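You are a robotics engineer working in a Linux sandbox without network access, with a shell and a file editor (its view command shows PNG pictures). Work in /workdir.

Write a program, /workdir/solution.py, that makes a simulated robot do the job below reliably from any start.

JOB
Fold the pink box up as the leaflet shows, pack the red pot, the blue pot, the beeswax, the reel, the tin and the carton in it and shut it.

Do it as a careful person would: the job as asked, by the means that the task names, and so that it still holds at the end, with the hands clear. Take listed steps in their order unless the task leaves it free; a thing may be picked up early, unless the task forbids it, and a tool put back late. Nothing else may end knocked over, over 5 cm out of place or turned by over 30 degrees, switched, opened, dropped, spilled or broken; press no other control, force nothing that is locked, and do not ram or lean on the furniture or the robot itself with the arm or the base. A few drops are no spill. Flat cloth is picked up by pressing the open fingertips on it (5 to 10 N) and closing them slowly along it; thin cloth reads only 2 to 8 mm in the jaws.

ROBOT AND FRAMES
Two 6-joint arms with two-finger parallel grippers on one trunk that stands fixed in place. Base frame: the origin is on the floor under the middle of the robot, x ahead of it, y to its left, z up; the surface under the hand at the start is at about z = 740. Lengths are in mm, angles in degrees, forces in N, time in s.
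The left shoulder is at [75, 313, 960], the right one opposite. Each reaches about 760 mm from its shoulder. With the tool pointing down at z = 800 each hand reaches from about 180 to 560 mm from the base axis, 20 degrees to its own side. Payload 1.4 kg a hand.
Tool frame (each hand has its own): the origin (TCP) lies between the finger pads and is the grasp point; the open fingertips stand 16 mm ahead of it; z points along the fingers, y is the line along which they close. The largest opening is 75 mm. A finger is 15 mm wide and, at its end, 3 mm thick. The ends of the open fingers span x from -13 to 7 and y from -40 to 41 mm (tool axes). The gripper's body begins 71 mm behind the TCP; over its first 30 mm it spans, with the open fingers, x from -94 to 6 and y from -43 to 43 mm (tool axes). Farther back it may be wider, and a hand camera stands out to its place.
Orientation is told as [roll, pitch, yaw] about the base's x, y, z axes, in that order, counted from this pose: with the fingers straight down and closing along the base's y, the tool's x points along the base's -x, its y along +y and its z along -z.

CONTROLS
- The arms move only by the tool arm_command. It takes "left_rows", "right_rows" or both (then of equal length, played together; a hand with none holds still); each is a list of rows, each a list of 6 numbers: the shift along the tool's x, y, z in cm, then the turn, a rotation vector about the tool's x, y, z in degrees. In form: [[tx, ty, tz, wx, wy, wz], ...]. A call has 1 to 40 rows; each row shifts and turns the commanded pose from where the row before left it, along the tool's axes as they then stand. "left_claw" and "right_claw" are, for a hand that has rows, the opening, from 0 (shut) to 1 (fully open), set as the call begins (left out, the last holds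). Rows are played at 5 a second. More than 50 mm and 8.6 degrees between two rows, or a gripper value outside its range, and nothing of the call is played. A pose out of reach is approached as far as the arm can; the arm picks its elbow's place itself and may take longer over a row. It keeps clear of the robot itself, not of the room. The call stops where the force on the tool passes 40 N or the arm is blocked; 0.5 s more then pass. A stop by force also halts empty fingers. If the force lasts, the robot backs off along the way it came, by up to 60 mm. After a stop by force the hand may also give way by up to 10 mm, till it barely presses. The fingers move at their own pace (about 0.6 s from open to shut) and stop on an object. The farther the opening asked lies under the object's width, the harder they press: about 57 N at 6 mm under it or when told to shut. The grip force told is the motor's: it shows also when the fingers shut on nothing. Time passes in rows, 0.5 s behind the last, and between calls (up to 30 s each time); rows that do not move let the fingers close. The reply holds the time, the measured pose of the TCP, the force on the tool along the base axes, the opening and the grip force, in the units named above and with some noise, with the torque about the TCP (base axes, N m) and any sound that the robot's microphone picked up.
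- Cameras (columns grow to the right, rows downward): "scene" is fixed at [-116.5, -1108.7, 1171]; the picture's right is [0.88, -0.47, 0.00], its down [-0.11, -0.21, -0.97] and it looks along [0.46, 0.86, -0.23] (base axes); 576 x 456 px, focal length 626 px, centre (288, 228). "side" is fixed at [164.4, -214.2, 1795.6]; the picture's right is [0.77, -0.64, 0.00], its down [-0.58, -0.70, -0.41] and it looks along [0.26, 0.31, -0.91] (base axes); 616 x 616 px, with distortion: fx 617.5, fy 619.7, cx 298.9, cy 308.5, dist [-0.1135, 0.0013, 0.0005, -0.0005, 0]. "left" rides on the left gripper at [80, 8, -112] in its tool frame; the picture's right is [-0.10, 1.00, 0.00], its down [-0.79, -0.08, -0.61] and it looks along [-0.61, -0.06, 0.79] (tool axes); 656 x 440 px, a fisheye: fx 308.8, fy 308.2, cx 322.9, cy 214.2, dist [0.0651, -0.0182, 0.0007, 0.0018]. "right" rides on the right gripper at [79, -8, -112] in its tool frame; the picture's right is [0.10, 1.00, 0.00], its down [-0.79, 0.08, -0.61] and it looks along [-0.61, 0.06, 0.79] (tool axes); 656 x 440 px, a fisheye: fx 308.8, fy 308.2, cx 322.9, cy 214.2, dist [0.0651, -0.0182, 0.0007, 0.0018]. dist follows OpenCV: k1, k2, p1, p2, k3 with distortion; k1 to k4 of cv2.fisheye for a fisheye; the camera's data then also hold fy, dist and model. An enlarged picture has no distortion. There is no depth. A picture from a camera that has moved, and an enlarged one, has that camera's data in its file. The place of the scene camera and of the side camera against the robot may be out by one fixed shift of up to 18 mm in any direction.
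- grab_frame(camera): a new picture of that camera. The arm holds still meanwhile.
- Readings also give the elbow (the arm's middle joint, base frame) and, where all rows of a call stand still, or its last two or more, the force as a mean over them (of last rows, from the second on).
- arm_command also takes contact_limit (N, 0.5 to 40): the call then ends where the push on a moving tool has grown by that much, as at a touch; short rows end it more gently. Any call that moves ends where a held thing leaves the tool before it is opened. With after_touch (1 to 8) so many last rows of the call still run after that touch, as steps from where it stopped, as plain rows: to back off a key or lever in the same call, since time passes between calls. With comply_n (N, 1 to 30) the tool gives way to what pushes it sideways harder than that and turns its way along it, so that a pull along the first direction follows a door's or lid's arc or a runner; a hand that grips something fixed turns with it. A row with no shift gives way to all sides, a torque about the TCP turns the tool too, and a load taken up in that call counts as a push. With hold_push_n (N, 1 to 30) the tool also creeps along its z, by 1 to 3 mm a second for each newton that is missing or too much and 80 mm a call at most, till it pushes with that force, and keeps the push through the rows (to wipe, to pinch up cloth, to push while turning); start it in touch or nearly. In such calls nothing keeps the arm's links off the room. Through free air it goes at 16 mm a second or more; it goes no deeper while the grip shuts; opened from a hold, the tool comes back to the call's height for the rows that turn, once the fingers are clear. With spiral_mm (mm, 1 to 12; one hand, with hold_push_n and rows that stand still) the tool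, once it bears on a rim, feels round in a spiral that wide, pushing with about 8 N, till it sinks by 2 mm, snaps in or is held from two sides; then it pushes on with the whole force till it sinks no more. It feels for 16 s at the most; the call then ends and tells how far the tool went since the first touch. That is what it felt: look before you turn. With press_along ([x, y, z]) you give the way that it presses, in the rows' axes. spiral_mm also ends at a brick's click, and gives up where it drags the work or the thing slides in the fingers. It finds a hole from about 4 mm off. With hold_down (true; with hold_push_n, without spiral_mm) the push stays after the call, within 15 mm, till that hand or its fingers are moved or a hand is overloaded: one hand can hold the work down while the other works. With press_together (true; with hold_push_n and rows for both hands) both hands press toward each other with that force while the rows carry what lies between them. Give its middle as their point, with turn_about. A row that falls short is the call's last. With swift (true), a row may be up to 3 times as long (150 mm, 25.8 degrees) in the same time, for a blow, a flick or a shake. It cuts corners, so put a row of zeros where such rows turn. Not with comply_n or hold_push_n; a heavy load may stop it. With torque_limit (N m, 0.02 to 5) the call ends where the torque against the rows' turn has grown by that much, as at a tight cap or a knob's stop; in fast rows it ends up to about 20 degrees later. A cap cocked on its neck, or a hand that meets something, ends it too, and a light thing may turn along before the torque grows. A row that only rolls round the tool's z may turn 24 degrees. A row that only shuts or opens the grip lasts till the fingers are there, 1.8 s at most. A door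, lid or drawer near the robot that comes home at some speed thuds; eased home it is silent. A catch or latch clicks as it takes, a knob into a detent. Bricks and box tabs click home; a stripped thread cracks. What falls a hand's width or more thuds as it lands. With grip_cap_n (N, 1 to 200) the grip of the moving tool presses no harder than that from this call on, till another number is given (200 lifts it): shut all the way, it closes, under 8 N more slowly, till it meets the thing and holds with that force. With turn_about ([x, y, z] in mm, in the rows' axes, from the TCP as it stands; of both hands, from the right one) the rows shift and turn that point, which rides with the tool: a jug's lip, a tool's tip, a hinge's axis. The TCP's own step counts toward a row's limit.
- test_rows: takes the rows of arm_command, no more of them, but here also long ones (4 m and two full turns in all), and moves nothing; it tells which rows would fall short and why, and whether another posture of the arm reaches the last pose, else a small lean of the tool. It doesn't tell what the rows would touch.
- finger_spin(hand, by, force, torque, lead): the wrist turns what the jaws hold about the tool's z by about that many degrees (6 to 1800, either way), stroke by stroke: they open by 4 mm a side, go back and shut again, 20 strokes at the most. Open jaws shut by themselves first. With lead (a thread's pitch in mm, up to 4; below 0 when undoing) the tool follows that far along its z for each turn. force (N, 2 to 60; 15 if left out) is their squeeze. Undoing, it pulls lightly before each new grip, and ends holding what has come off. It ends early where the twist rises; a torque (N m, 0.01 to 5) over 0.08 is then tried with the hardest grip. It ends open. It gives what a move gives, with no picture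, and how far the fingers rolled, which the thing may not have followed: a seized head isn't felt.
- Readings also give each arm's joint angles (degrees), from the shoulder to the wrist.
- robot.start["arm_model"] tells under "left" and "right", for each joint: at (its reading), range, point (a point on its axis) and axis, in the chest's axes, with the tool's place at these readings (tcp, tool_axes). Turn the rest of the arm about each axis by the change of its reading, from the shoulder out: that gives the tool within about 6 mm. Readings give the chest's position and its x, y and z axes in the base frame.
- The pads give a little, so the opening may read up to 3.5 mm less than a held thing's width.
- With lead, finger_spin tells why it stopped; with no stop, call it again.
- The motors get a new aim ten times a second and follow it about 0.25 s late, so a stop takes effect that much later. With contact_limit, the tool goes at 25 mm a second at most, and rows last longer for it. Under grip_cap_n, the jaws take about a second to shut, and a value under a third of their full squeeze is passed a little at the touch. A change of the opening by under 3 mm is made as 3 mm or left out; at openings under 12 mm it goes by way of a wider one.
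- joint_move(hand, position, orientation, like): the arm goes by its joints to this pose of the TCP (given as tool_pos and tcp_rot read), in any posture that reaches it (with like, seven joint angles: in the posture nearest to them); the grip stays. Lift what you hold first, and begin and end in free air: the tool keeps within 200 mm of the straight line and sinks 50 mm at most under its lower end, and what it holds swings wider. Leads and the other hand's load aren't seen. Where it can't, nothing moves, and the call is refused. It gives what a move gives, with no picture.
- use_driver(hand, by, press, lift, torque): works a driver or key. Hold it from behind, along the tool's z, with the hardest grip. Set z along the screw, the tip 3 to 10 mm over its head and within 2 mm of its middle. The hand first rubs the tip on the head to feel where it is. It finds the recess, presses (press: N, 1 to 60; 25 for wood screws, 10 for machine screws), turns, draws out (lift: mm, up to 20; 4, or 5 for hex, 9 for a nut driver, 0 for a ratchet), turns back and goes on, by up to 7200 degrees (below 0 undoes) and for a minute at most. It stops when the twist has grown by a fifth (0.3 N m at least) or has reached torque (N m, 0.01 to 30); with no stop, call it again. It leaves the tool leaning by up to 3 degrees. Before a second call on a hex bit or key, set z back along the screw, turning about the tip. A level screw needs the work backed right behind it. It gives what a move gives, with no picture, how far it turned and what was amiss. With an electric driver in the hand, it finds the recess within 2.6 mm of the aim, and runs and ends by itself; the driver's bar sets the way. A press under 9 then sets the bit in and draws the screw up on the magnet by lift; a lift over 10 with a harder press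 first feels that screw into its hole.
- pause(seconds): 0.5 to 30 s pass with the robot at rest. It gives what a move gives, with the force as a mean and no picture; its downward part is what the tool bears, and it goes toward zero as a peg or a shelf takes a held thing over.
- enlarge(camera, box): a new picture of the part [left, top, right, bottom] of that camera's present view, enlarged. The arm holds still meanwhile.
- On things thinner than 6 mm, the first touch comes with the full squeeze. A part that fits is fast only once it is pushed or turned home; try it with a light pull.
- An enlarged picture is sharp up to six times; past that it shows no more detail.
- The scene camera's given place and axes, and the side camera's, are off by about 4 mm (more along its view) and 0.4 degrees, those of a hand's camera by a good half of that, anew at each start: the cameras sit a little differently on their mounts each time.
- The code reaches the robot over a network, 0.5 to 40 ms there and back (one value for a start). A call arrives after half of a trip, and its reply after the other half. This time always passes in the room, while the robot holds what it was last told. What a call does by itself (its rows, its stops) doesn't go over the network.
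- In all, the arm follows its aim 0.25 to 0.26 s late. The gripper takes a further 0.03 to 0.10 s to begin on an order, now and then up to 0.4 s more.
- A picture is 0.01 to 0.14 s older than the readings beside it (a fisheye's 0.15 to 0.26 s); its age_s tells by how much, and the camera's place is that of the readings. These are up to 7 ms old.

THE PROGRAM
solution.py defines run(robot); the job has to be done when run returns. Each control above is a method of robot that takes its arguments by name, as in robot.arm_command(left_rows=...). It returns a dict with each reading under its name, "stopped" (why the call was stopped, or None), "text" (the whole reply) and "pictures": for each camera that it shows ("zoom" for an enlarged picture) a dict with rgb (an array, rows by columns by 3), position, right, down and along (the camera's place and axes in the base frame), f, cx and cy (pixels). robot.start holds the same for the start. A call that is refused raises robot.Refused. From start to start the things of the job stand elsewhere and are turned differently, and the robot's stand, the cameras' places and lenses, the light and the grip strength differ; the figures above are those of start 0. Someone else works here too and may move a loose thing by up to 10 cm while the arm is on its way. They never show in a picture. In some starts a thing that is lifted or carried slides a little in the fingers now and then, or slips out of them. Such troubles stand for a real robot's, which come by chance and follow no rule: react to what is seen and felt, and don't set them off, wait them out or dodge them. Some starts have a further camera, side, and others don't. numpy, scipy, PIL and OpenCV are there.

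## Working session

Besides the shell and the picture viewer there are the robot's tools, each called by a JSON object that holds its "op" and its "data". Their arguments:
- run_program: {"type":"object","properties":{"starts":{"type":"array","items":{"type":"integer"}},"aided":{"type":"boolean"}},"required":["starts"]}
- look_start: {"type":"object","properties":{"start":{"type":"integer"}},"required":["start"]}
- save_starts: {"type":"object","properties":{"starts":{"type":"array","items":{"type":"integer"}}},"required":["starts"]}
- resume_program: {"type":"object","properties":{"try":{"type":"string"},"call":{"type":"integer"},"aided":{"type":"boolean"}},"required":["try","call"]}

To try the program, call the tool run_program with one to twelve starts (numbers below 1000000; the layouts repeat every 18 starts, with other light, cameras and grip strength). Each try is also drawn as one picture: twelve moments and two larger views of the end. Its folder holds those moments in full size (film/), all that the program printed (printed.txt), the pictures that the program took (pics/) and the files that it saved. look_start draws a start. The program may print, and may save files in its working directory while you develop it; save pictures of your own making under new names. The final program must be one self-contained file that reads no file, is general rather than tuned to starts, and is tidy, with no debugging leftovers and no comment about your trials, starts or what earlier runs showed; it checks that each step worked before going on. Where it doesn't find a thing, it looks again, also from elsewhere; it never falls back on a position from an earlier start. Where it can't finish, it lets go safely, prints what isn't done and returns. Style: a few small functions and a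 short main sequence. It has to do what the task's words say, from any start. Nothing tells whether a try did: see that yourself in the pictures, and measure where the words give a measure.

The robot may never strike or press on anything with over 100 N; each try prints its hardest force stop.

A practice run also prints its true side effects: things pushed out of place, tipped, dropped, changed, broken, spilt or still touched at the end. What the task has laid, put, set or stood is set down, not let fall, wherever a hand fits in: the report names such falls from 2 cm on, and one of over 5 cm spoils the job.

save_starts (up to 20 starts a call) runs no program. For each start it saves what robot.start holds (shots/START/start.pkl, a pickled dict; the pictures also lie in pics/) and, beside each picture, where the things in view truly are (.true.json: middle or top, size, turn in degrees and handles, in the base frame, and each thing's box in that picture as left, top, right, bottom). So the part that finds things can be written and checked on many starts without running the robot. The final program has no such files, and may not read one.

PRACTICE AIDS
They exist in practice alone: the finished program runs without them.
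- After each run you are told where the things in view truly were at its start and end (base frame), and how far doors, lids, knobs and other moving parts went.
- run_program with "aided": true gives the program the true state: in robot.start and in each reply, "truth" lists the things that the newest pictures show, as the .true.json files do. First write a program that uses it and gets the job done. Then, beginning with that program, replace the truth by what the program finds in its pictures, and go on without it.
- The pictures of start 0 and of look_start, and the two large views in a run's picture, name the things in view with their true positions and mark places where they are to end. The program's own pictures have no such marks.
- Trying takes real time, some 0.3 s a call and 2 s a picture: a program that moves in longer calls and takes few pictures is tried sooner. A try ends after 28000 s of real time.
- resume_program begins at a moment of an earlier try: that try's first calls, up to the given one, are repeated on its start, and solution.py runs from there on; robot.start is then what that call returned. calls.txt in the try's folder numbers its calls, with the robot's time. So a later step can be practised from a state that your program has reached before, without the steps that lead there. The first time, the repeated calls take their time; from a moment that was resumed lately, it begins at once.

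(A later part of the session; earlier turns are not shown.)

{"op": "run_program", "data": {"starts": [1], "aided": true}}

```text
start 1: the program ran to its end; ended at 0 s after 6 calls; force stops 0; side effects: none; picture: runs/002_start1/film.png
truly, at the start (base frame, mm): pink box middle [385.0, -34.0, 741.0], turned -15.0 degrees; red pot middle [639.0, 81.0, 751.0], turned -147.0 degrees; pink box inside top [386.0, -32.0, 743.0], turned -15.0 degrees; blue pot middle [632.0, -15.0, 751.0], turned 95.0 degrees; beeswax middle [605.0, -109.0, 749.0], turned 114.0 degrees; reel middle [597.0, 172.0, 750.0], turned -11.0 degrees; tin middle [530.0, -170.0, 749.0], turned 162.0 degrees; carton middle [640.0, -225.0, 750.0], turned 173.0 degrees; pink box left back ear middle [316.0, 94.0, 741.0], turned to 0.0 degrees (shut 90.0, open 0.0); pink box left lid wing middle [352.0, 192.0, 741.0], turned to 0.0 degrees (shut 90.0, open 0.0); pink box back wall middle [413.0, 68.0, 741.0], turned to -0.0 degrees (shut 90.0, open 0.0); pink box left side middle [288.0, -8.0, 741.0], turned to -0.0 degrees (shut 90.0, open 0.0); pink box lid middle [439.0, 165.0, 741.0], turned to 0.0 degrees (shut 90.0, open 0.0); pink box right back ear middle [510.0, 42.0, 741.0], turned to 0.0 degrees (shut 90.0, open 0.0); pink box lid flap middle [464.0, 258.0, 741.0], turned to 0.0 degrees (shut 90.0, open 0.0); pink box right lid wing middle [527.0, 145.0, 741.0], turned to 0.0 degrees (shut 90.0, open 0.0)
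truly, at the end (base frame, mm): pink box middle [385.0, -34.0, 741.0], turned -15.0 degrees; red pot middle [639.0, 81.0, 751.0], turned -147.0 degrees; pink box inside top [386.0, -32.0, 743.0], turned -15.0 degrees; blue pot middle [632.0, -15.0, 751.0], turned 95.0 degrees; beeswax middle [605.0, -109.0, 749.0], turned 114.0 degrees; reel middle [597.0, 172.0, 750.0], turned -11.0 degrees; tin middle [530.0, -170.0, 749.0], turned 162.0 degrees; carton middle [640.0, -225.0, 750.0], turned 173.0 degrees; pink box left back ear middle [316.0, 94.0, 741.0], turned to 0.0 degrees (shut 90.0, open 0.0); pink box left lid wing middle [352.0, 192.0, 741.0], turned to 0.0 degrees (shut 90.0, open 0.0); pink box back wall middle [413.0, 68.0, 741.0], turned to -0.0 degrees (shut 90.0, open 0.0); pink box left side middle [288.0, -8.0, 741.0], turned to -0.0 degrees (shut 90.0, open 0.0); pink box lid middle [439.0, 165.0, 741.0], turned to 0.0 degrees (shut 90.0, open 0.0); pink box right back ear middle [510.0, 42.0, 741.0], turned to 0.0 degrees (shut 90.0, open 0.0); pink box lid flap middle [464.0, 258.0, 741.0], turned to 0.0 degrees (shut 90.0, open 0.0); pink box right lid wing middle [527.0, 145.0, 741.0], turned to 0.0 degrees (shut 90.0, open 0.0)
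truly, parts that move: pink box left back ear turns from 90 (shut) to 0 (open) degrees: 0 at the start, 0 to 0 on the way, 0 at the end; pink box left lid wing turns from 90 (shut) to 0 (open) degrees: 0 at the start, 0 to 0 on the way, 0 at the end; pink box back wall turns from 90 (shut) to 0 (open) degrees: -0 at the start, -0 to -0 on the way, -0 at the end; pink box left side turns from 90 (shut) to 0 (open) degrees: -0 at the start, -0 to -0 on the way, -0 at the end; pink box lid turns from 90 (shut) to 0 (open) degrees: 0 at the start, 0 to 0 on the way, 0 at the end; pink box right back ear turns from 90 (shut) to 0 (open) degrees: 0 at the start, 0 to 0 on the way, 0 at the end; pink box lid flap turns from 90 (shut) to 0 (open) degrees: 0 at the start, 0 to 0 on the way, 0 at the end; pink box right lid wing turns from 90 (shut) to 0 (open) degrees: 0 at the start, 0 to 0 on the way, 0 at the end
51.0], 'size': [38.0, 38.0, 22.0], 'yaw': -147.0, 'tilt': 0, 'foot_top_z': [740.0, 762.0]}, {'name': 'pink box inside', 'top': [386.0, -32.0, 743.0], 'size': [126.0, 126.0], 'yaw': -15.0}, {'name': 'blue pot', 'centre': [632.0, -15.0, 751.0], 'size': [38.0, 38.0, 22.0], 'yaw': 95.0, 'tilt': 0, 'foot_top_z': [740.0, 762.0]}, {'name': 'beeswax', 'centre': [605.0, -109.0, 749.0], 'size': [35.0, 40.0, 18.0], 'yaw': 114.0, 'tilt': 0, 'foot_top_z': [740.0, 758.0]}, {'name': 'reel', 'centre': [597.0, 172.0, 750.0], 'size': [46.0, 46.0, 20.0], 'yaw': -11.0, 'tilt': 0, 'foot_top_z': [740.0, 760.0]}, {'name': 'tin', 'centre': [530.0, -170.0, 749.0], 'size': [35.0, 35.0, 19.0], 'yaw': 162.0, 'tilt': 0, 'foot_top_z': [740.0, 759.0]}, {'name': 'carton', 'centre': [640.0, -225.0, 750.0], 'size': [50.0, 34.0, 21.0], 'yaw': 173.0, 'tilt': 0, 'foot_top_z': [740.0, 761.0]}, {'name': 'pink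 box left back ear', 'centre': [316.0, 94.0, 741.0], 'handles': [[330.0, 111.0, 741.0]], 'moves': 'turns', 'axis': [0.97, -0.26, 0.0], 'pivot': [308.0, 68.0, 741.0], 'now': 0.0, 'shut_open': [90.0, 0.0]}, {'name': 'pink box left lid wing', 'centre': [352.0, 192.0, 741.0], 'handles': [[342.0, 206.0, 741.0]], 'moves': 'turns', 'axis': [0.26, 0.97, 0.0], 'pivot': [369.0, 184.0, 741.0], 'now': 0.0, 'shut_open': [90.0, 0.0]}, {'name': 'pink box back wall', 'centre': [413.0, 68.0, 741.0], 'moves': 'turns', 'axis': [0.97, -0.26, 0.0], 'pivot': [406.0, 45.0, 741.0], 'now': -0.0, 'shut_open': [90.0, 0.0]}, {'name': 'pink box left side', 'centre': [288.0, -8.0, 741.0], 'moves': 'turns', 'axis': [0.26, 0.97, 0.0], 'pivot': [311.0, -14.0, 741.0], 'now': -0.0, 'shut_open': [90.0, 0.0]}, {'name': 'pink box lid', 'centre': [439.0, 165.0, 741.0], 'moves': 'turns', 'axis': [0.97, -0.26, 0.0], 'pivot': [419.0, 91.0, 741.0], 'now': 0.0, 'shut_open': [90.0, 0.0]}, {'name': 'pink box right back ear', 'centre': [510.0, 42.0, 741.0], 'handles': [[511.0, 63.0, 741.0]], 'moves': 'turns', 'axis': [0.97, -0.26, 0.0], 'pivot': [503.0, 15.0, 741.0], 'now': 0.0, 'shut_open': [90.0, 0.0]}, {'name': 'pink box lid flap', 'centre': [464.0, 258.0, 741.0], 'handles': [[467.0, 270.0, 741.0]], 'moves': 'turns', 'axis': [0.97, -0.26, 0.0], 'pivot': [459.0, 239.0, 741.0], 'now': 0.0, 'shut_open': [90.0, 0.0]}, {'name': 'pink box right lid wing', 'centre': [527.0, 145.0, 741.0], 'handles': [[543.0, 152.0, 741.0]], 'moves': 'turns', 'axis': [-0.26, -0.97, 0.0], 'pivot': [508.0, 147.0, 741.0], 'now': 0.0, 'shut_open': [90.0, 0.0]}]
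```

```bash
cd /workdir; ls -R runs/002_start1; cat runs/002_start1/calls.txt; head -c 1500 runs/002_start1/printed.txt
```

```text
runs/002_start1:
calls.txt
film
film.png
pics
printed.txt
solution.py

runs/002_start1/film:
00_0s.png
01_0s.png
02_0s.png
03_0s.png
04_0s.png
05_0s.png
06_0s.png
07_0s.png
08_0s.png
09_0s.png
10_0s.png
11_0s.png

runs/002_start1/pics:
000_left.json
000_left.png
000_right.json
000_right.png
000_scene.json
000_scene.png
000_side.json
000_side.png
001_zoom.json
001_zoom.png
002_zoom.json
002_zoom.png
003_zoom.json
003_zoom.png
004_zoom.json
004_zoom.png
005_zoom.json
005_zoom.png
006_zoom.json
006_zoom.png
1 0.1 s enlarge
2 0.1 s enlarge
3 0.2 s enlarge
4 0.2 s enlarge
5 0.3 s enlarge
6 0.3 s enlarge
2.53 times; it has an f, cx and cy of its own
[{'name': 'pink box', 'centre': [385.0, -34.0, 741.0], 'size': [153.0, 163.0, 3.0], 'yaw': -15.0, 'tilt': 0, 'foot_top_z': [740.0, 743.0]}, {'name': 'red pot', 'centre': [639.0, 81.0, 751.0], 'size': [38.0, 38.0, 22.0], 'yaw': -147.0, 'tilt': 0, 'foot_top_z': [740.0, 762.0]}, {'name': 'pink box inside', 'top': [386.0, -32.0, 743.0], 'size': [126.0, 126.0], 'yaw': -15.0}, {'name': 'blue pot', 'centre': [632.0, -15.0, 751.0], 'size': [38.0, 38.0, 22.0], 'yaw': 95.0, 'tilt': 0, 'foot_top_z': [740.0, 762.0]}, {'name': 'beeswax', 'centre': [605.0, -109.0, 749.0], 'size': [35.0, 40.0, 18.0], 'yaw': 114.0, 'tilt': 0, 'foot_top_z': [740.0, 758.0]}, {'name': 'reel', 'centre': [597.0, 172.0, 750.0], 'size': [46.0, 46.0, 20.0], 'yaw': -11.0, 'tilt': 0, 'foot_top_z': [740.0, 760.0]}, {'name': 'tin', 'centre': [530.0, -170.0, 749.0], 'size': [35.0, 35.0, 19.0], 'yaw': 162.0, 'tilt': 0, 'foot_top_z': [740.0, 759.0]}, {'name': 'carton', 'centre': [640.0, -225.0, 750.0], 'size': [50.0, 34.0, 21.0], 'yaw': 173.0, 'tilt':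 0, 'foot_top_z': [740.0, 761.0]}, {'name': 'pink box left back ear', 'centre': [316.0, 94.0, 741.0], 'handles': [[330.0, 111.0, 741.0]], 'moves': 'turns', 'axis': [0.97, -0.26, 0.0], 'pivot': [308.0, 68.0, 741.0], 'now': 0.0, 'shut_open': [90.0, 0.0]}, {'name': 'pink box left lid wing', 'centre': [352.0, 192.0, 741.0], 'handles': [[342.0, 206.0, 741.0]], 'moves': 'turns', 'axis': [0.26, 0.97, 0.0], 'pivot': [369.0, 184.0, 741.0], 
```

View /workdir/runs/002_start1/pics/001_zoom.png

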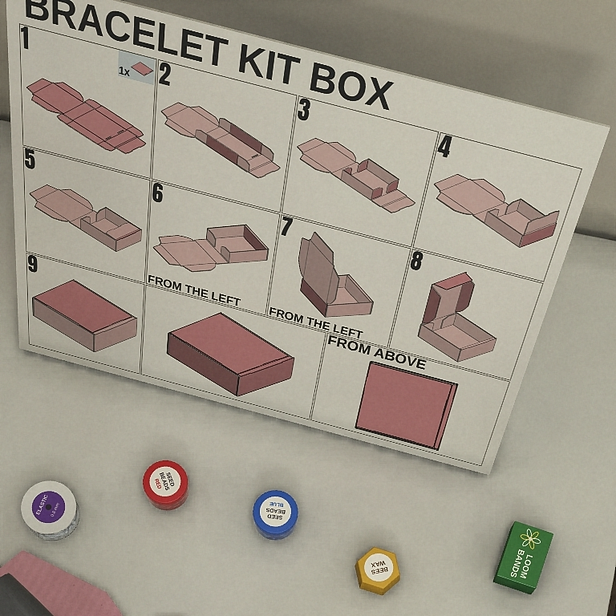

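View /workdir/runs/002_start1/pics/002_zoom.png

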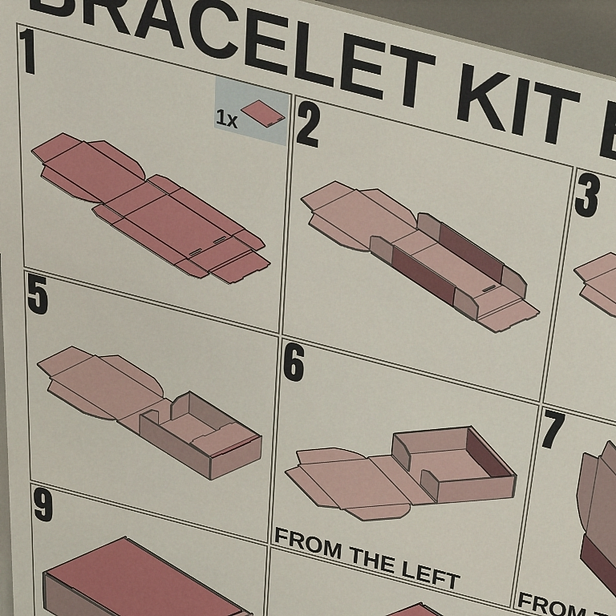

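View /workdir/runs/002_start1/pics/003_zoom.png

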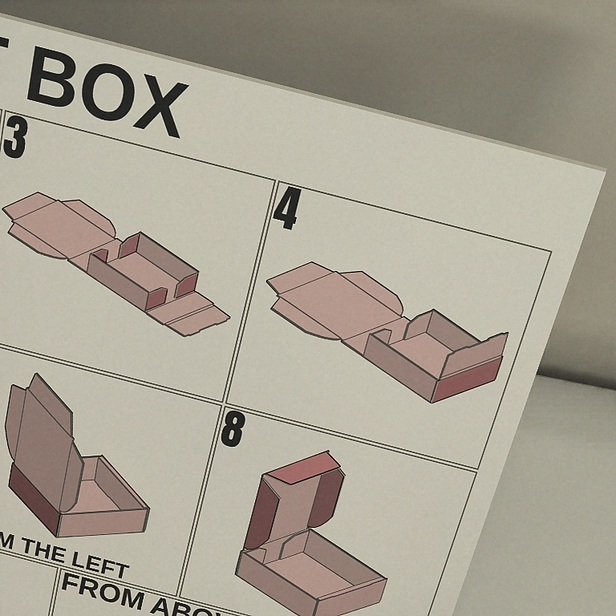

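View /workdir/runs/002_start1/pics/004_zoom.png

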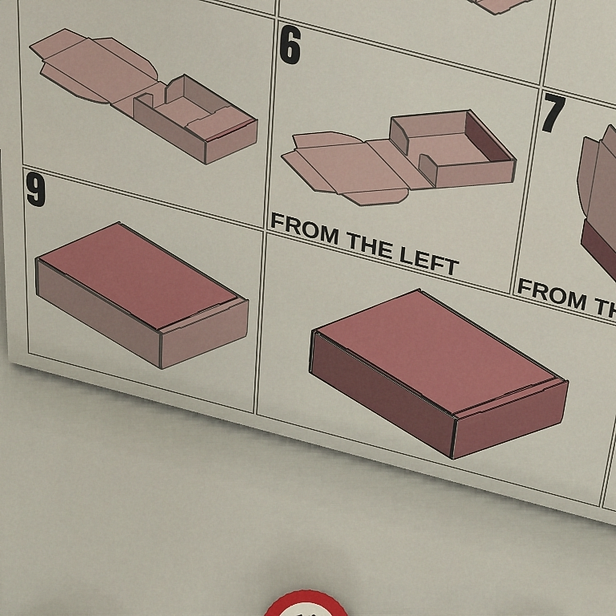

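View /workdir/runs/002_start1/pics/005_zoom.png

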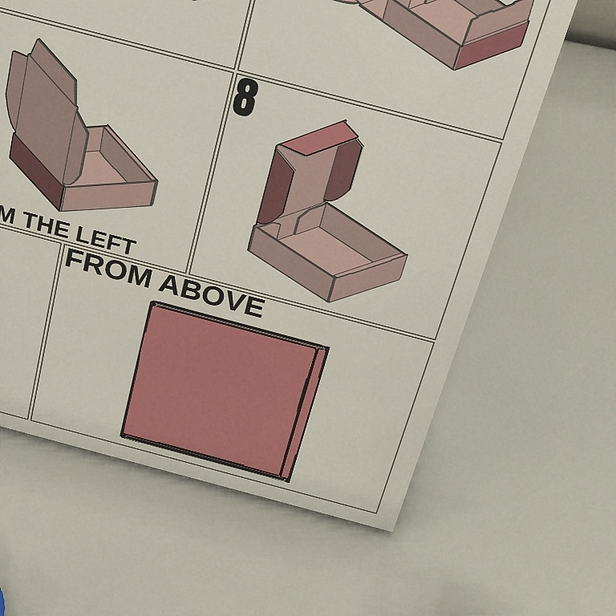

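View /workdir/runs/002_start1/pics/006_zoom.png

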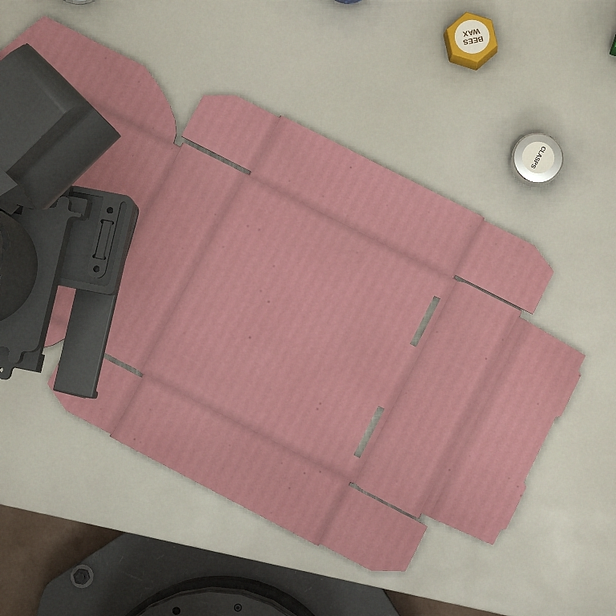

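```bash
cd /workdir; cat > solution.py <<'E'
import numpy as np
def run(robot):
    r=robot.enlarge(camera='side',box=[185,185,485,485])
    r=robot.enlarge(camera='side',box=[255,190,415,350])
    r=robot.enlarge(camera='side',box=[255,330,415,490])
    r=robot.enlarge(camera='side',box=[330,20,530,240])
    for c in ['left','right','scene']:
        r=robot.grab_frame(camera=c)
    print(r['text'])
    print(r.keys())
E
python3 -c "
from PIL import Image
import pickle
W=Image.new('RGB',(576*3,456*2))
for i,s in enumerate([1,3,4,9,12,16]):
    d=pickle.load(open(f'shots/{s}/start.pkl','rb'))
    W.paste(Image.fromarray(d['pictures']['scene']['rgb']),(576*(i%3),456*(i//3)))
W.save('pics/m1.png')
"
```

```text
(no output)
```

{"op": "run_program", "data": {"starts": [3]}}

```text
start 3: the program ran to its end; ended at 0 s after 7 calls; force stops 0; side effects: none; picture: runs/003_start3/film.png
truly, at the start (base frame, mm): pink box middle [401.0, 26.0, 741.0], turned 29.0 degrees; red pot middle [600.0, 360.0, 751.0], turned -87.0 degrees; pink box inside top [400.0, 27.0, 743.0], turned 29.0 degrees; blue pot middle [676.0, 117.0, 751.0], turned 113.0 degrees; beeswax middle [611.0, -129.0, 749.0], turned -129.0 degrees; reel middle [589.0, 82.0, 750.0], turned 80.0 degrees; tin middle [605.0, 296.0, 749.0], turned 70.0 degrees; carton middle [639.0, -10.0, 750.0], turned -139.0 degrees; pink box left front ear middle [364.0, -117.0, 741.0], turned to -0.0 degrees (shut 90.0, open 0.0); pink box left side middle [312.0, -23.0, 741.0], turned to -0.0 degrees (shut 90.0, open 0.0); pink box front wall middle [451.0, -67.0, 741.0], turned to -0.0 degrees (shut 90.0, open 0.0); pink box wall top middle [465.0, -91.0, 741.0], turned to -0.0 degrees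 (shut 90.0, open 0.0); pink box inner wall middle [478.0, -115.0, 741.0], turned to 0.0 degrees (shut 90.0, open 0.0); pink box left back ear middle [262.0, 69.0, 741.0], turned to 0.0 degrees (shut 90.0, open 0.0); pink box back wall middle [350.0, 118.0, 741.0], turned to -0.0 degrees (shut 90.0, open 0.0); pink box right front ear middle [540.0, -20.0, 741.0], turned to -0.0 degrees (shut 90.0, open 0.0)
truly, at the end (base frame, mm): pink box middle [401.0, 26.0, 741.0], turned 29.0 degrees; red pot middle [600.0, 360.0, 751.0], turned -87.0 degrees; pink box inside top [400.0, 27.0, 743.0], turned 29.0 degrees; blue pot middle [676.0, 117.0, 751.0], turned 113.0 degrees; beeswax middle [611.0, -129.0, 749.0], turned -129.0 degrees; reel middle [589.0, 82.0, 750.0], turned 80.0 degrees; tin middle [605.0, 296.0, 749.0], turned 70.0 degrees; carton middle [639.0, -10.0, 750.0], turned -139.0 degrees; pink box left front ear middle [364.0, -117.0, 741.0], turned to -0.0 degrees (shut 90.0, open 0.0); pink box left side middle [312.0, -23.0, 741.0], turned to -0.0 degrees (shut 90.0, open 0.0); pink box front wall middle [451.0, -67.0, 741.0], turned to -0.0 degrees (shut 90.0, open 0.0); pink box wall top middle [465.0, -91.0, 741.0], turned to -0.0 degrees (shut 90.0, open 0.0); pink box inner wall middle [478.0, -115.0, 741.0], turned to 0.0 degrees (shut 90.0, open 0.0); pink box left back ear middle [262.0, 69.0, 741.0], turned to 0.0 degrees (shut 90.0, open 0.0); pink box back wall middle [350.0, 118.0, 741.0], turned to -0.0 degrees (shut 90.0, open 0.0); pink box right front ear middle [540.0, -20.0, 741.0], turned to -0.0 degrees (shut 90.0, open 0.0)
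truly, parts that move: pink box left front ear turns from 90 (shut) to 0 (open) degrees: -0 at the start, -0 to -0 on the way, -0 at the end; pink box left side turns from 90 (shut) to 0 (open) degrees: -0 at the start, -0 to -0 on the way, -0 at the end; pink box front wall turns from 90 (shut) to 0 (open) degrees: -0 at the start, -0 to -0 on the way, -0 at the end; pink box wall top turns from 90 (shut) to 0 (open) degrees: -0 at the start, -0 to -0 on the way, -0 at the end; pink box inner wall turns from 90 (shut) to 0 (open) degrees: 0 at the start, 0 to 0 on the way, 0 at the end; pink box left back ear turns from 90 (shut) to 0 (open) degrees: 0 at the start, 0 to 0 on the way, 0 at the end; pink box back wall turns from 90 (shut) to 0 (open) degrees: -0 at the start, -0 to -0 on the way, -0 at the end; pink box right front ear turns from 90 (shut) to 0 (open) degrees: -0 at the start, -0 to -0 on the way, -0 at the end
taken
dict_keys(['stopped', 'text', 'taken', 'pictures'])
```

View /workdir/pics/m1.png

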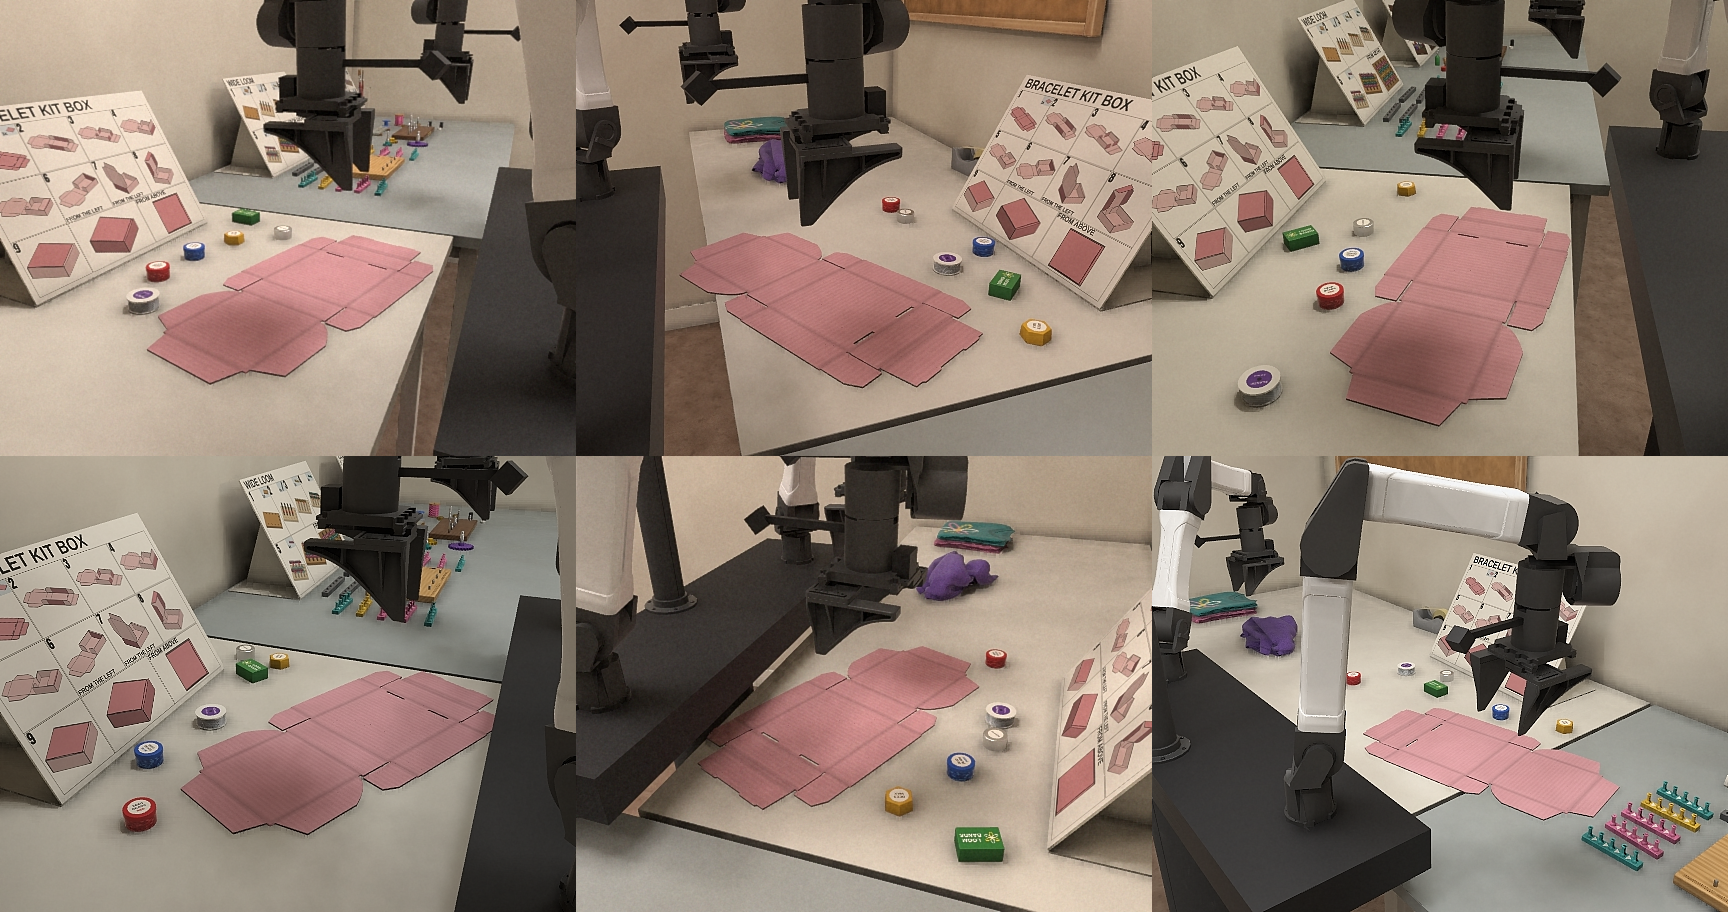

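```bash
mkdir -p /workdir/dev; cd /workdir; cat runs/003_start3/pics/001_zoom.json; cat > dev/cam.py <<'E'
import numpy as np, cv2, json, pickle
from PIL import Image
def load(path):
    p=json.load(open(path+'.json')); p['rgb']=np.array(Image.open(path+'.png').convert('RGB'))
    for k in ('position','right','down','along'): p[k]=np.array(p[k],float)
    return p
def camR(p): return np.array([p['right'],p['down'],p['along']]).T
def projc(p,c):
    c=np.asarray(c,float); x,y,z=c[...,0],c[...,1],c[...,2]
    f=p['f']; fy=p.get('fy',f); m=p.get('model')
    if m=='fisheye':
        r=np.hypot(x,y)+1e-12; th=np.arctan2(r,z); k=p['dist']; t2=th*th
        d=th*(1+t2*(k[0]+t2*(k[1]+t2*(k[2]+t2*k[3]))))
        a,b=x/r*d,y/r*d
    else:
        a,b=x/z,y/z
        if 'dist' in p:
            k1,k2,p1,p2,k3=p['dist']; r2=a*a+b*b; s=1+r2*(k1+r2*(k2+r2*k3))
            a,b=a*s+2*p1*a*b+p2*(r2+2*a*a), b*s+p1*(r2+2*b*b)+2*p2*a*b
    return np.stack([f*a+p['cx'],fy*b+p['cy']],-1)
def proj(p,X): return projc(p,(np.asarray(X,float)-p['position'])@camR(p))
def rect(p,c,yaw,ur,vr,s,z=741.5):
    u,v=np.meshgrid(np.arange(ur[0],ur[1],1/s),np.arange(vr[1],vr[0],-1/s))
    a=np.radians(yaw); X=np.stack([c[0]+u*np.cos(a)-v*np.sin(a),c[1]+u*np.sin(a)+v*np.cos(a),u*0+z],-1)
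    q=proj(p,X).astype(np.float32)-0.5
    return cv2.remap(p['rgb'],q[...,0],q[...,1],cv2.INTER_CUBIC)
E
python3 -c "
import sys; sys.path.insert(0,'dev')
from cam import *
p=load('runs/003_start3/pics/001_zoom')
im=rect(p,(401,26),29,(-150,150),(-210,350),3)
Image.fromarray(im).save('pics/r1.png')
"
```

```text
{"position": [288.2, 368.8, 1716.3], "right": [-0.8851, -0.4654, 0.0], "down": [-0.4428, 0.8422, -0.3076], "along": [0.1431, -0.2722, -0.9515], "f": 1173.4, "cx": 232.5, "cy": 253.0, "age_s": 0.043}
```

View /workdir/pics/r1.png

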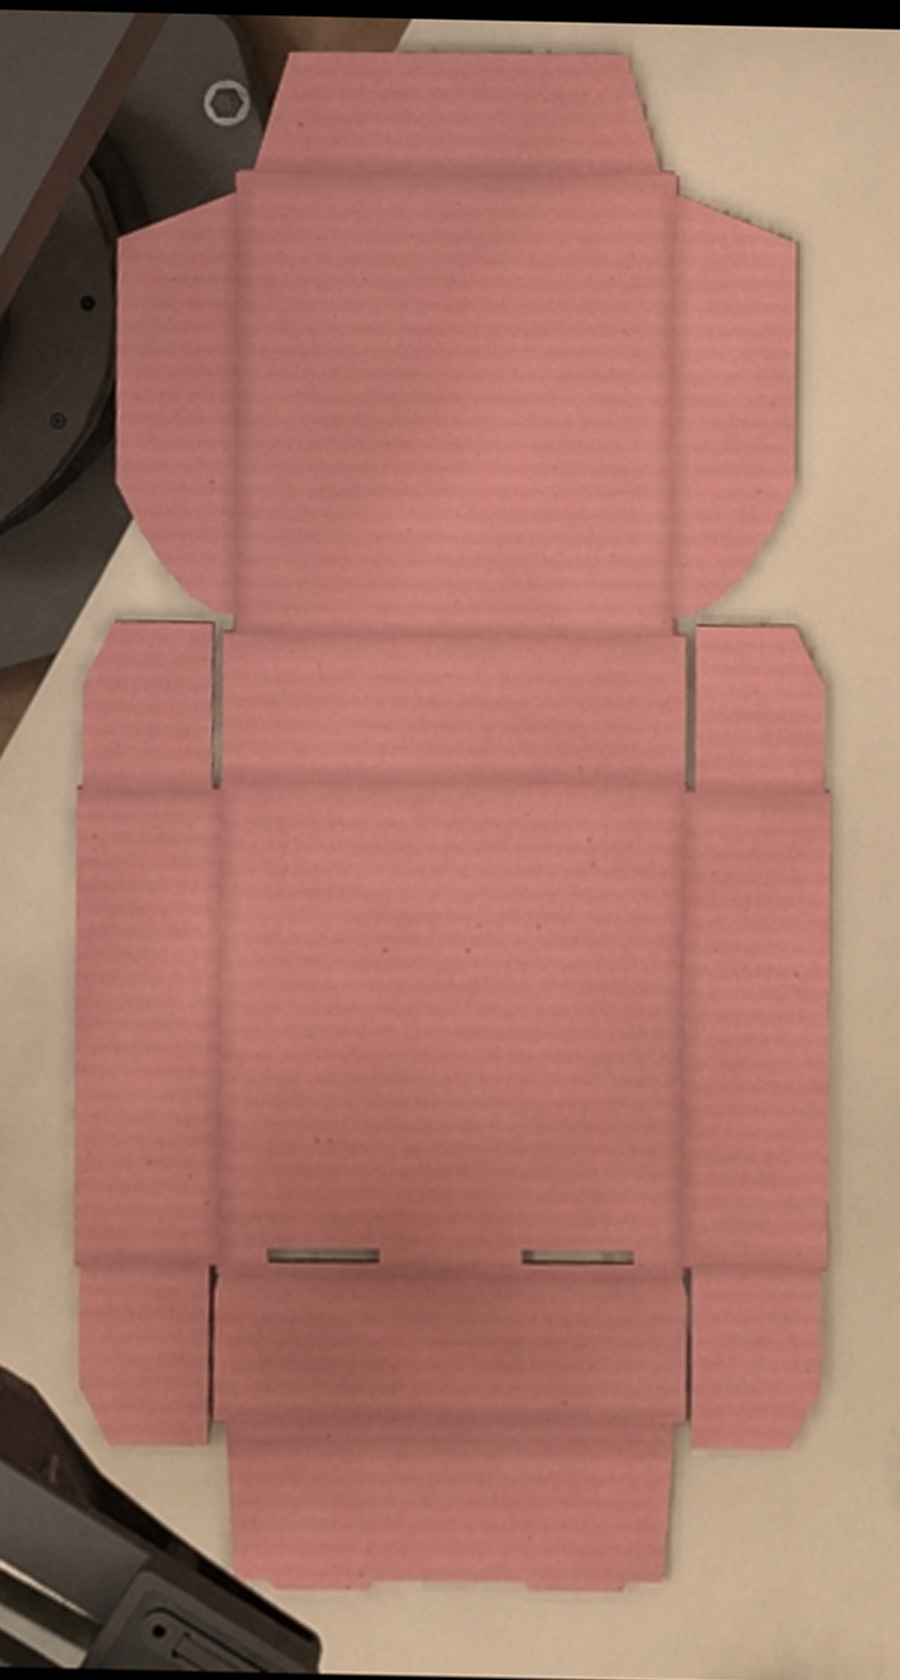

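```bash
cd /workdir; cat > solution.py <<'E'
import numpy as np
def show(tag,r,h='right'):
    print(tag,r['time_s'],r[h+'_tool_pos'],r[h+'_tcp_rot'],r[h+'_wrist_force'],r[h+'_joint angles'],r['stopped'],list(r.get('pictures',{})))
def run(robot):
    show('s',robot.start)
    Z=[0]*6
    r=robot.arm_command(right_rows=[Z]); print(r['text']); print(list(r))
    for i in range(3): show('zero',robot.arm_command(right_rows=[Z]*2))
    for i in range(3): show('y+5',robot.arm_command(right_rows=[[0,5,0,0,0,0]]*2))
    for i in range(2): show('z+5',robot.arm_command(right_rows=[[0,0,3,0,0,0]]*3))
    for i in range(2): show('zero',robot.arm_command(right_rows=[Z]*2))
    for i in range(6): show('x-.2',robot.arm_command(right_rows=[[-.2,0,0,0,0,0]]))
    for i in range(6): show('x+.2',robot.arm_command(right_rows=[[.2,0,0,0,0,0]]))
    for i in range(6): show('z-.2',robot.arm_command(right_rows=[[0,0,-.2,0,0,0]]))
    for i in range(6): show('z+.2',robot.arm_command(right_rows=[[0,0,.2,0,0,0]]))
    r=robot.test_rows(right_rows=[[-30,0,0,0,0,0]]); print(r)
    r=robot.enlarge(camera='scene',box=[150,100,450,400])
    r=robot.pause(seconds=1); print(r['text'])
E
```

```text
(no output)
```

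{"op": "run_program", "data": {"starts": [0]}}

```text
start 0: the program ran to its end; ended at 29 s after 38 calls; force stops 0; side effects: none; picture: runs/004_start0/film.png
truly, at the start (base frame, mm): pink box middle [386.0, -24.0, 741.0], turned 5.0 degrees; red pot middle [537.0, 235.0, 751.0], turned -177.0 degrees; pink box inside top [386.0, -22.0, 743.0], turned 5.0 degrees; blue pot middle [512.0, 352.0, 751.0], turned 20.0 degrees; beeswax middle [591.0, -194.0, 749.0], turned 19.0 degrees; reel middle [608.0, 58.0, 750.0], turned 126.0 degrees; tin middle [535.0, 51.0, 749.0], turned -180.0 degrees; carton middle [607.0, -77.0, 750.0], turned 64.0 degrees; purple t-shirt middle [447.0, 669.0, 765.0], its own corners (two of the hem, then the upper outer ends) [[380.0, 667.0, 742.0], [446.0, 644.0, 767.0], [424.0, 749.0, 741.0], [426.0, 591.0, 741.0]], the middle of its top edge [517.0, 741.0, 741.0], 20% lying open; teal peg bar middle [436.0, -528.0, 753.0], turned -87.0 degrees; pink peg bar middle [486.0, -532.0, 753.0], turned 88.0 degrees; pink box lid flap middle [360.0, 277.0, 741.0], turned to 0.0 degrees (shut 90.0, open 0.0); pink peg bar middle [536.0, -528.0, 753.0], turned -89.0 degrees; pink box inner wall middle [400.0, -183.0, 741.0], turned to 0.0 degrees (shut 90.0, open 0.0); pink box left front ear middle [295.0, -139.0, 741.0], turned to -0.0 degrees (shut 90.0, open 0.0); pink box wall top middle [398.0, -156.0, 741.0], turned to -0.0 degrees (shut 90.0, open 0.0)
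truly, at the end (base frame, mm): pink box middle [386.0, -24.0, 741.0], turned 5.0 degrees; red pot middle [537.0, 235.0, 751.0], turned -177.0 degrees; pink box inside top [386.0, -22.0, 743.0], turned 5.0 degrees; blue pot middle [512.0, 352.0, 751.0], turned 20.0 degrees; beeswax middle [591.0, -194.0, 749.0], turned 19.0 degrees; reel middle [608.0, 58.0, 750.0], turned 126.0 degrees; tin middle [535.0, 51.0, 749.0], turned -180.0 degrees; carton middle [607.0, -77.0, 750.0], turned 64.0 degrees; pink box left front ear middle [295.0, -139.0, 741.0], turned to -0.0 degrees (shut 90.0, open 0.0); pink box left side middle [286.0, -32.0, 741.0], turned to -0.0 degrees (shut 90.0, open 0.0); pink box front wall middle [395.0, -129.0, 741.0], turned to -0.0 degrees (shut 90.0, open 0.0); pink box wall top middle [398.0, -156.0, 741.0], turned to -0.0 degrees (shut 90.0, open 0.0); pink box inner wall middle [400.0, -183.0, 741.0], turned to 0.0 degrees (shut 90.0, open 0.0); pink box left back ear middle [277.0, 73.0, 741.0], turned to 0.0 degrees (shut 90.0, open 0.0); pink box right front ear middle [496.0, -122.0, 741.0], turned to -0.0 degrees (shut 90.0, open 0.0); pink box right side middle [486.0, -15.0, 741.0], turned to -0.0 degrees (shut 90.0, open 0.0)
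truly, parts that move: pink box lid flap turns from 90 (shut) to 0 (open) degrees: 0 at the start, 0 to 0 on the way, 0 at the end; pink box inner wall turns from 90 (shut) to 0 (open) degrees: 0 at the start, 0 to 0 on the way, 0 at the end; pink box left front ear turns from 90 (shut) to 0 (open) degrees: -0 at the start, -0 to -0 on the way, -0 at the end; pink box wall top turns from 90 (shut) to 0 (open) degrees: -0 at the start, -0 to -0 on the way, -0 at the end; pink box front wall turns from 90 (shut) to 0 (open) degrees: -0 at the start, -0 to -0 on the way, -0 at the end; pink box left side turns from 90 (shut) to 0 (open) degrees: -0 at the start, -0 to -0 on the way, -0 at the end; pink box right front ear turns from 90 (shut) to 0 (open) degrees: -0 at the start, -0 to -0 on the way, -0 at the end; pink box left back ear turns from 90 (shut) to 0 (open) degrees: 0 at the start, 0 to 0 on the way, 0 at the end
.2 21.0 [278.5, -146.0, 821.2] [-0.6, 0.4, -0.1] [1.1, -0.2, -1.3] [30.6, 18.5, 0.0, 121.5, 40.7, 90.3, 30.7] None []
z-.2 21.7 [276.8, -146.3, 823.0] [-0.7, 0.7, -0.1] [0.0, -0.6, -1.6] [30.7, 18.2, 0.0, 121.5, 41.3, 90.3, 30.8] None []
z-.2 22.4 [275.8, -146.5, 825.1] [-0.8, 0.7, -0.1] [0.0, -0.4, -0.2] [30.7, 17.8, 0.0, 121.5, 41.7, 90.3, 30.8] None []
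z-.2 23.1 [275.5, -146.8, 826.5] [-0.9, 0.8, -0.1] [-0.3, -0.7, -1.7] [30.7, 17.7, 0.0, 121.3, 42.2, 90.3, 30.8] None []
z+.2 23.9 [275.8, -146.6, 826.4] [-0.8, 0.8, -0.1] [-0.7, -1.3, -1.1] [30.7, 17.7, 0.0, 121.3, 42.1, 90.3, 30.8] None []
z+.2 24.6 [276.1, -146.5, 826.2] [-0.8, 0.7, -0.1] [-0.7, -1.3, 0.3] [30.7, 17.7, 0.0, 121.3, 42.0, 90.3, 30.8] None []
z+.2 25.3 [277.4, -145.5, 825.8] [-0.6, 0.4, -0.1] [1.1, 0.2, -0.5] [30.7, 17.7, 0.0, 121.3, 41.6, 90.3, 30.8] None []
z+.2 26.0 [279.1, -144.4, 825.4] [-0.3, -0.1, -0.1] [0.2, 0.7, 1.3] [30.7, 17.7, 0.0, 121.3, 41.0, 90.3, 30.8] None []
z+.2 26.7 [280.5, -143.8, 824.0] [-0.1, -0.4, -0.1] [0.2, 1.1, 1.6] [30.7, 17.8, 0.0, 121.5, 40.4, 90.3, 30.8] None []
z+.2 27.4 [280.3, -144.3, 823.0] [-0.2, -0.3, -0.2] [-1.9, -1.1, 1.4] [30.7, 17.9, 0.0, 121.7, 40.2, 90.3, 30.8] None []
{'stopped': None, 'text': 'right hand would fall short: row 1 (row 1: joint 4 at its end (1 is at the shoulder); short by 59.0 mm and 0.0 degrees; no clear posture reaches the last pose from here; it does with the tool turned by [21.0, -21.0, 0.0] degrees about the base axes)', 'right hand would fall short': 'row 1 (row 1: joint 4 at its end (1 is at the shoulder); short by 59.0 mm and 0.0 degrees; no clear posture reaches the last pose from here; it does with the tool turned by [21.0, -21.0, 0.0] degrees about the base axes)', 'pictures': {}}
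time_s: 28.9
left_tool_pos: [306.7, 550.3, 953.3]
left_tcp_rot: [1.0, -0.1, 0.2]
left_wrist_force: [-0.7, -0.5, 0.0]
left_mean force: [0.07, -0.25, -0.11]
left_ft_torque: [0.0, 0.01, 0.0]
left_opening: 75.0
left_grip_force: 0.2
left_joint angles: [-40.5, 24.3, 0.0, 81.1, 73.9, 90.7, -40.2]
left_elbow: [157.9, 383.0, 1201.0]
right_tool_pos: [279.9, -144.2, 822.6]
right_tcp_rot: [-0.2, -0.2, -0.1]
right_wrist_force: [0.4, 0.5, 0.4]
right_mean force: [-0.55, -0.44, 0.78]
right_ft_torque: [0.04, 0.02, -0.01]
right_opening: 75.0
right_grip_force: 0.0
right_joint angles: [30.7, 18.0, 0.0, 121.7, 40.2, 90.3, 30.8]
right_elbow: [146.9, -248.0, 1211.1]
chest position: [-0.0, -0.0, 960.0]
chest axes: [[1.0, 0.0, 0.0], [0.0, 1.0, 0.0], [0.0, 0.0, 1.0]]
```

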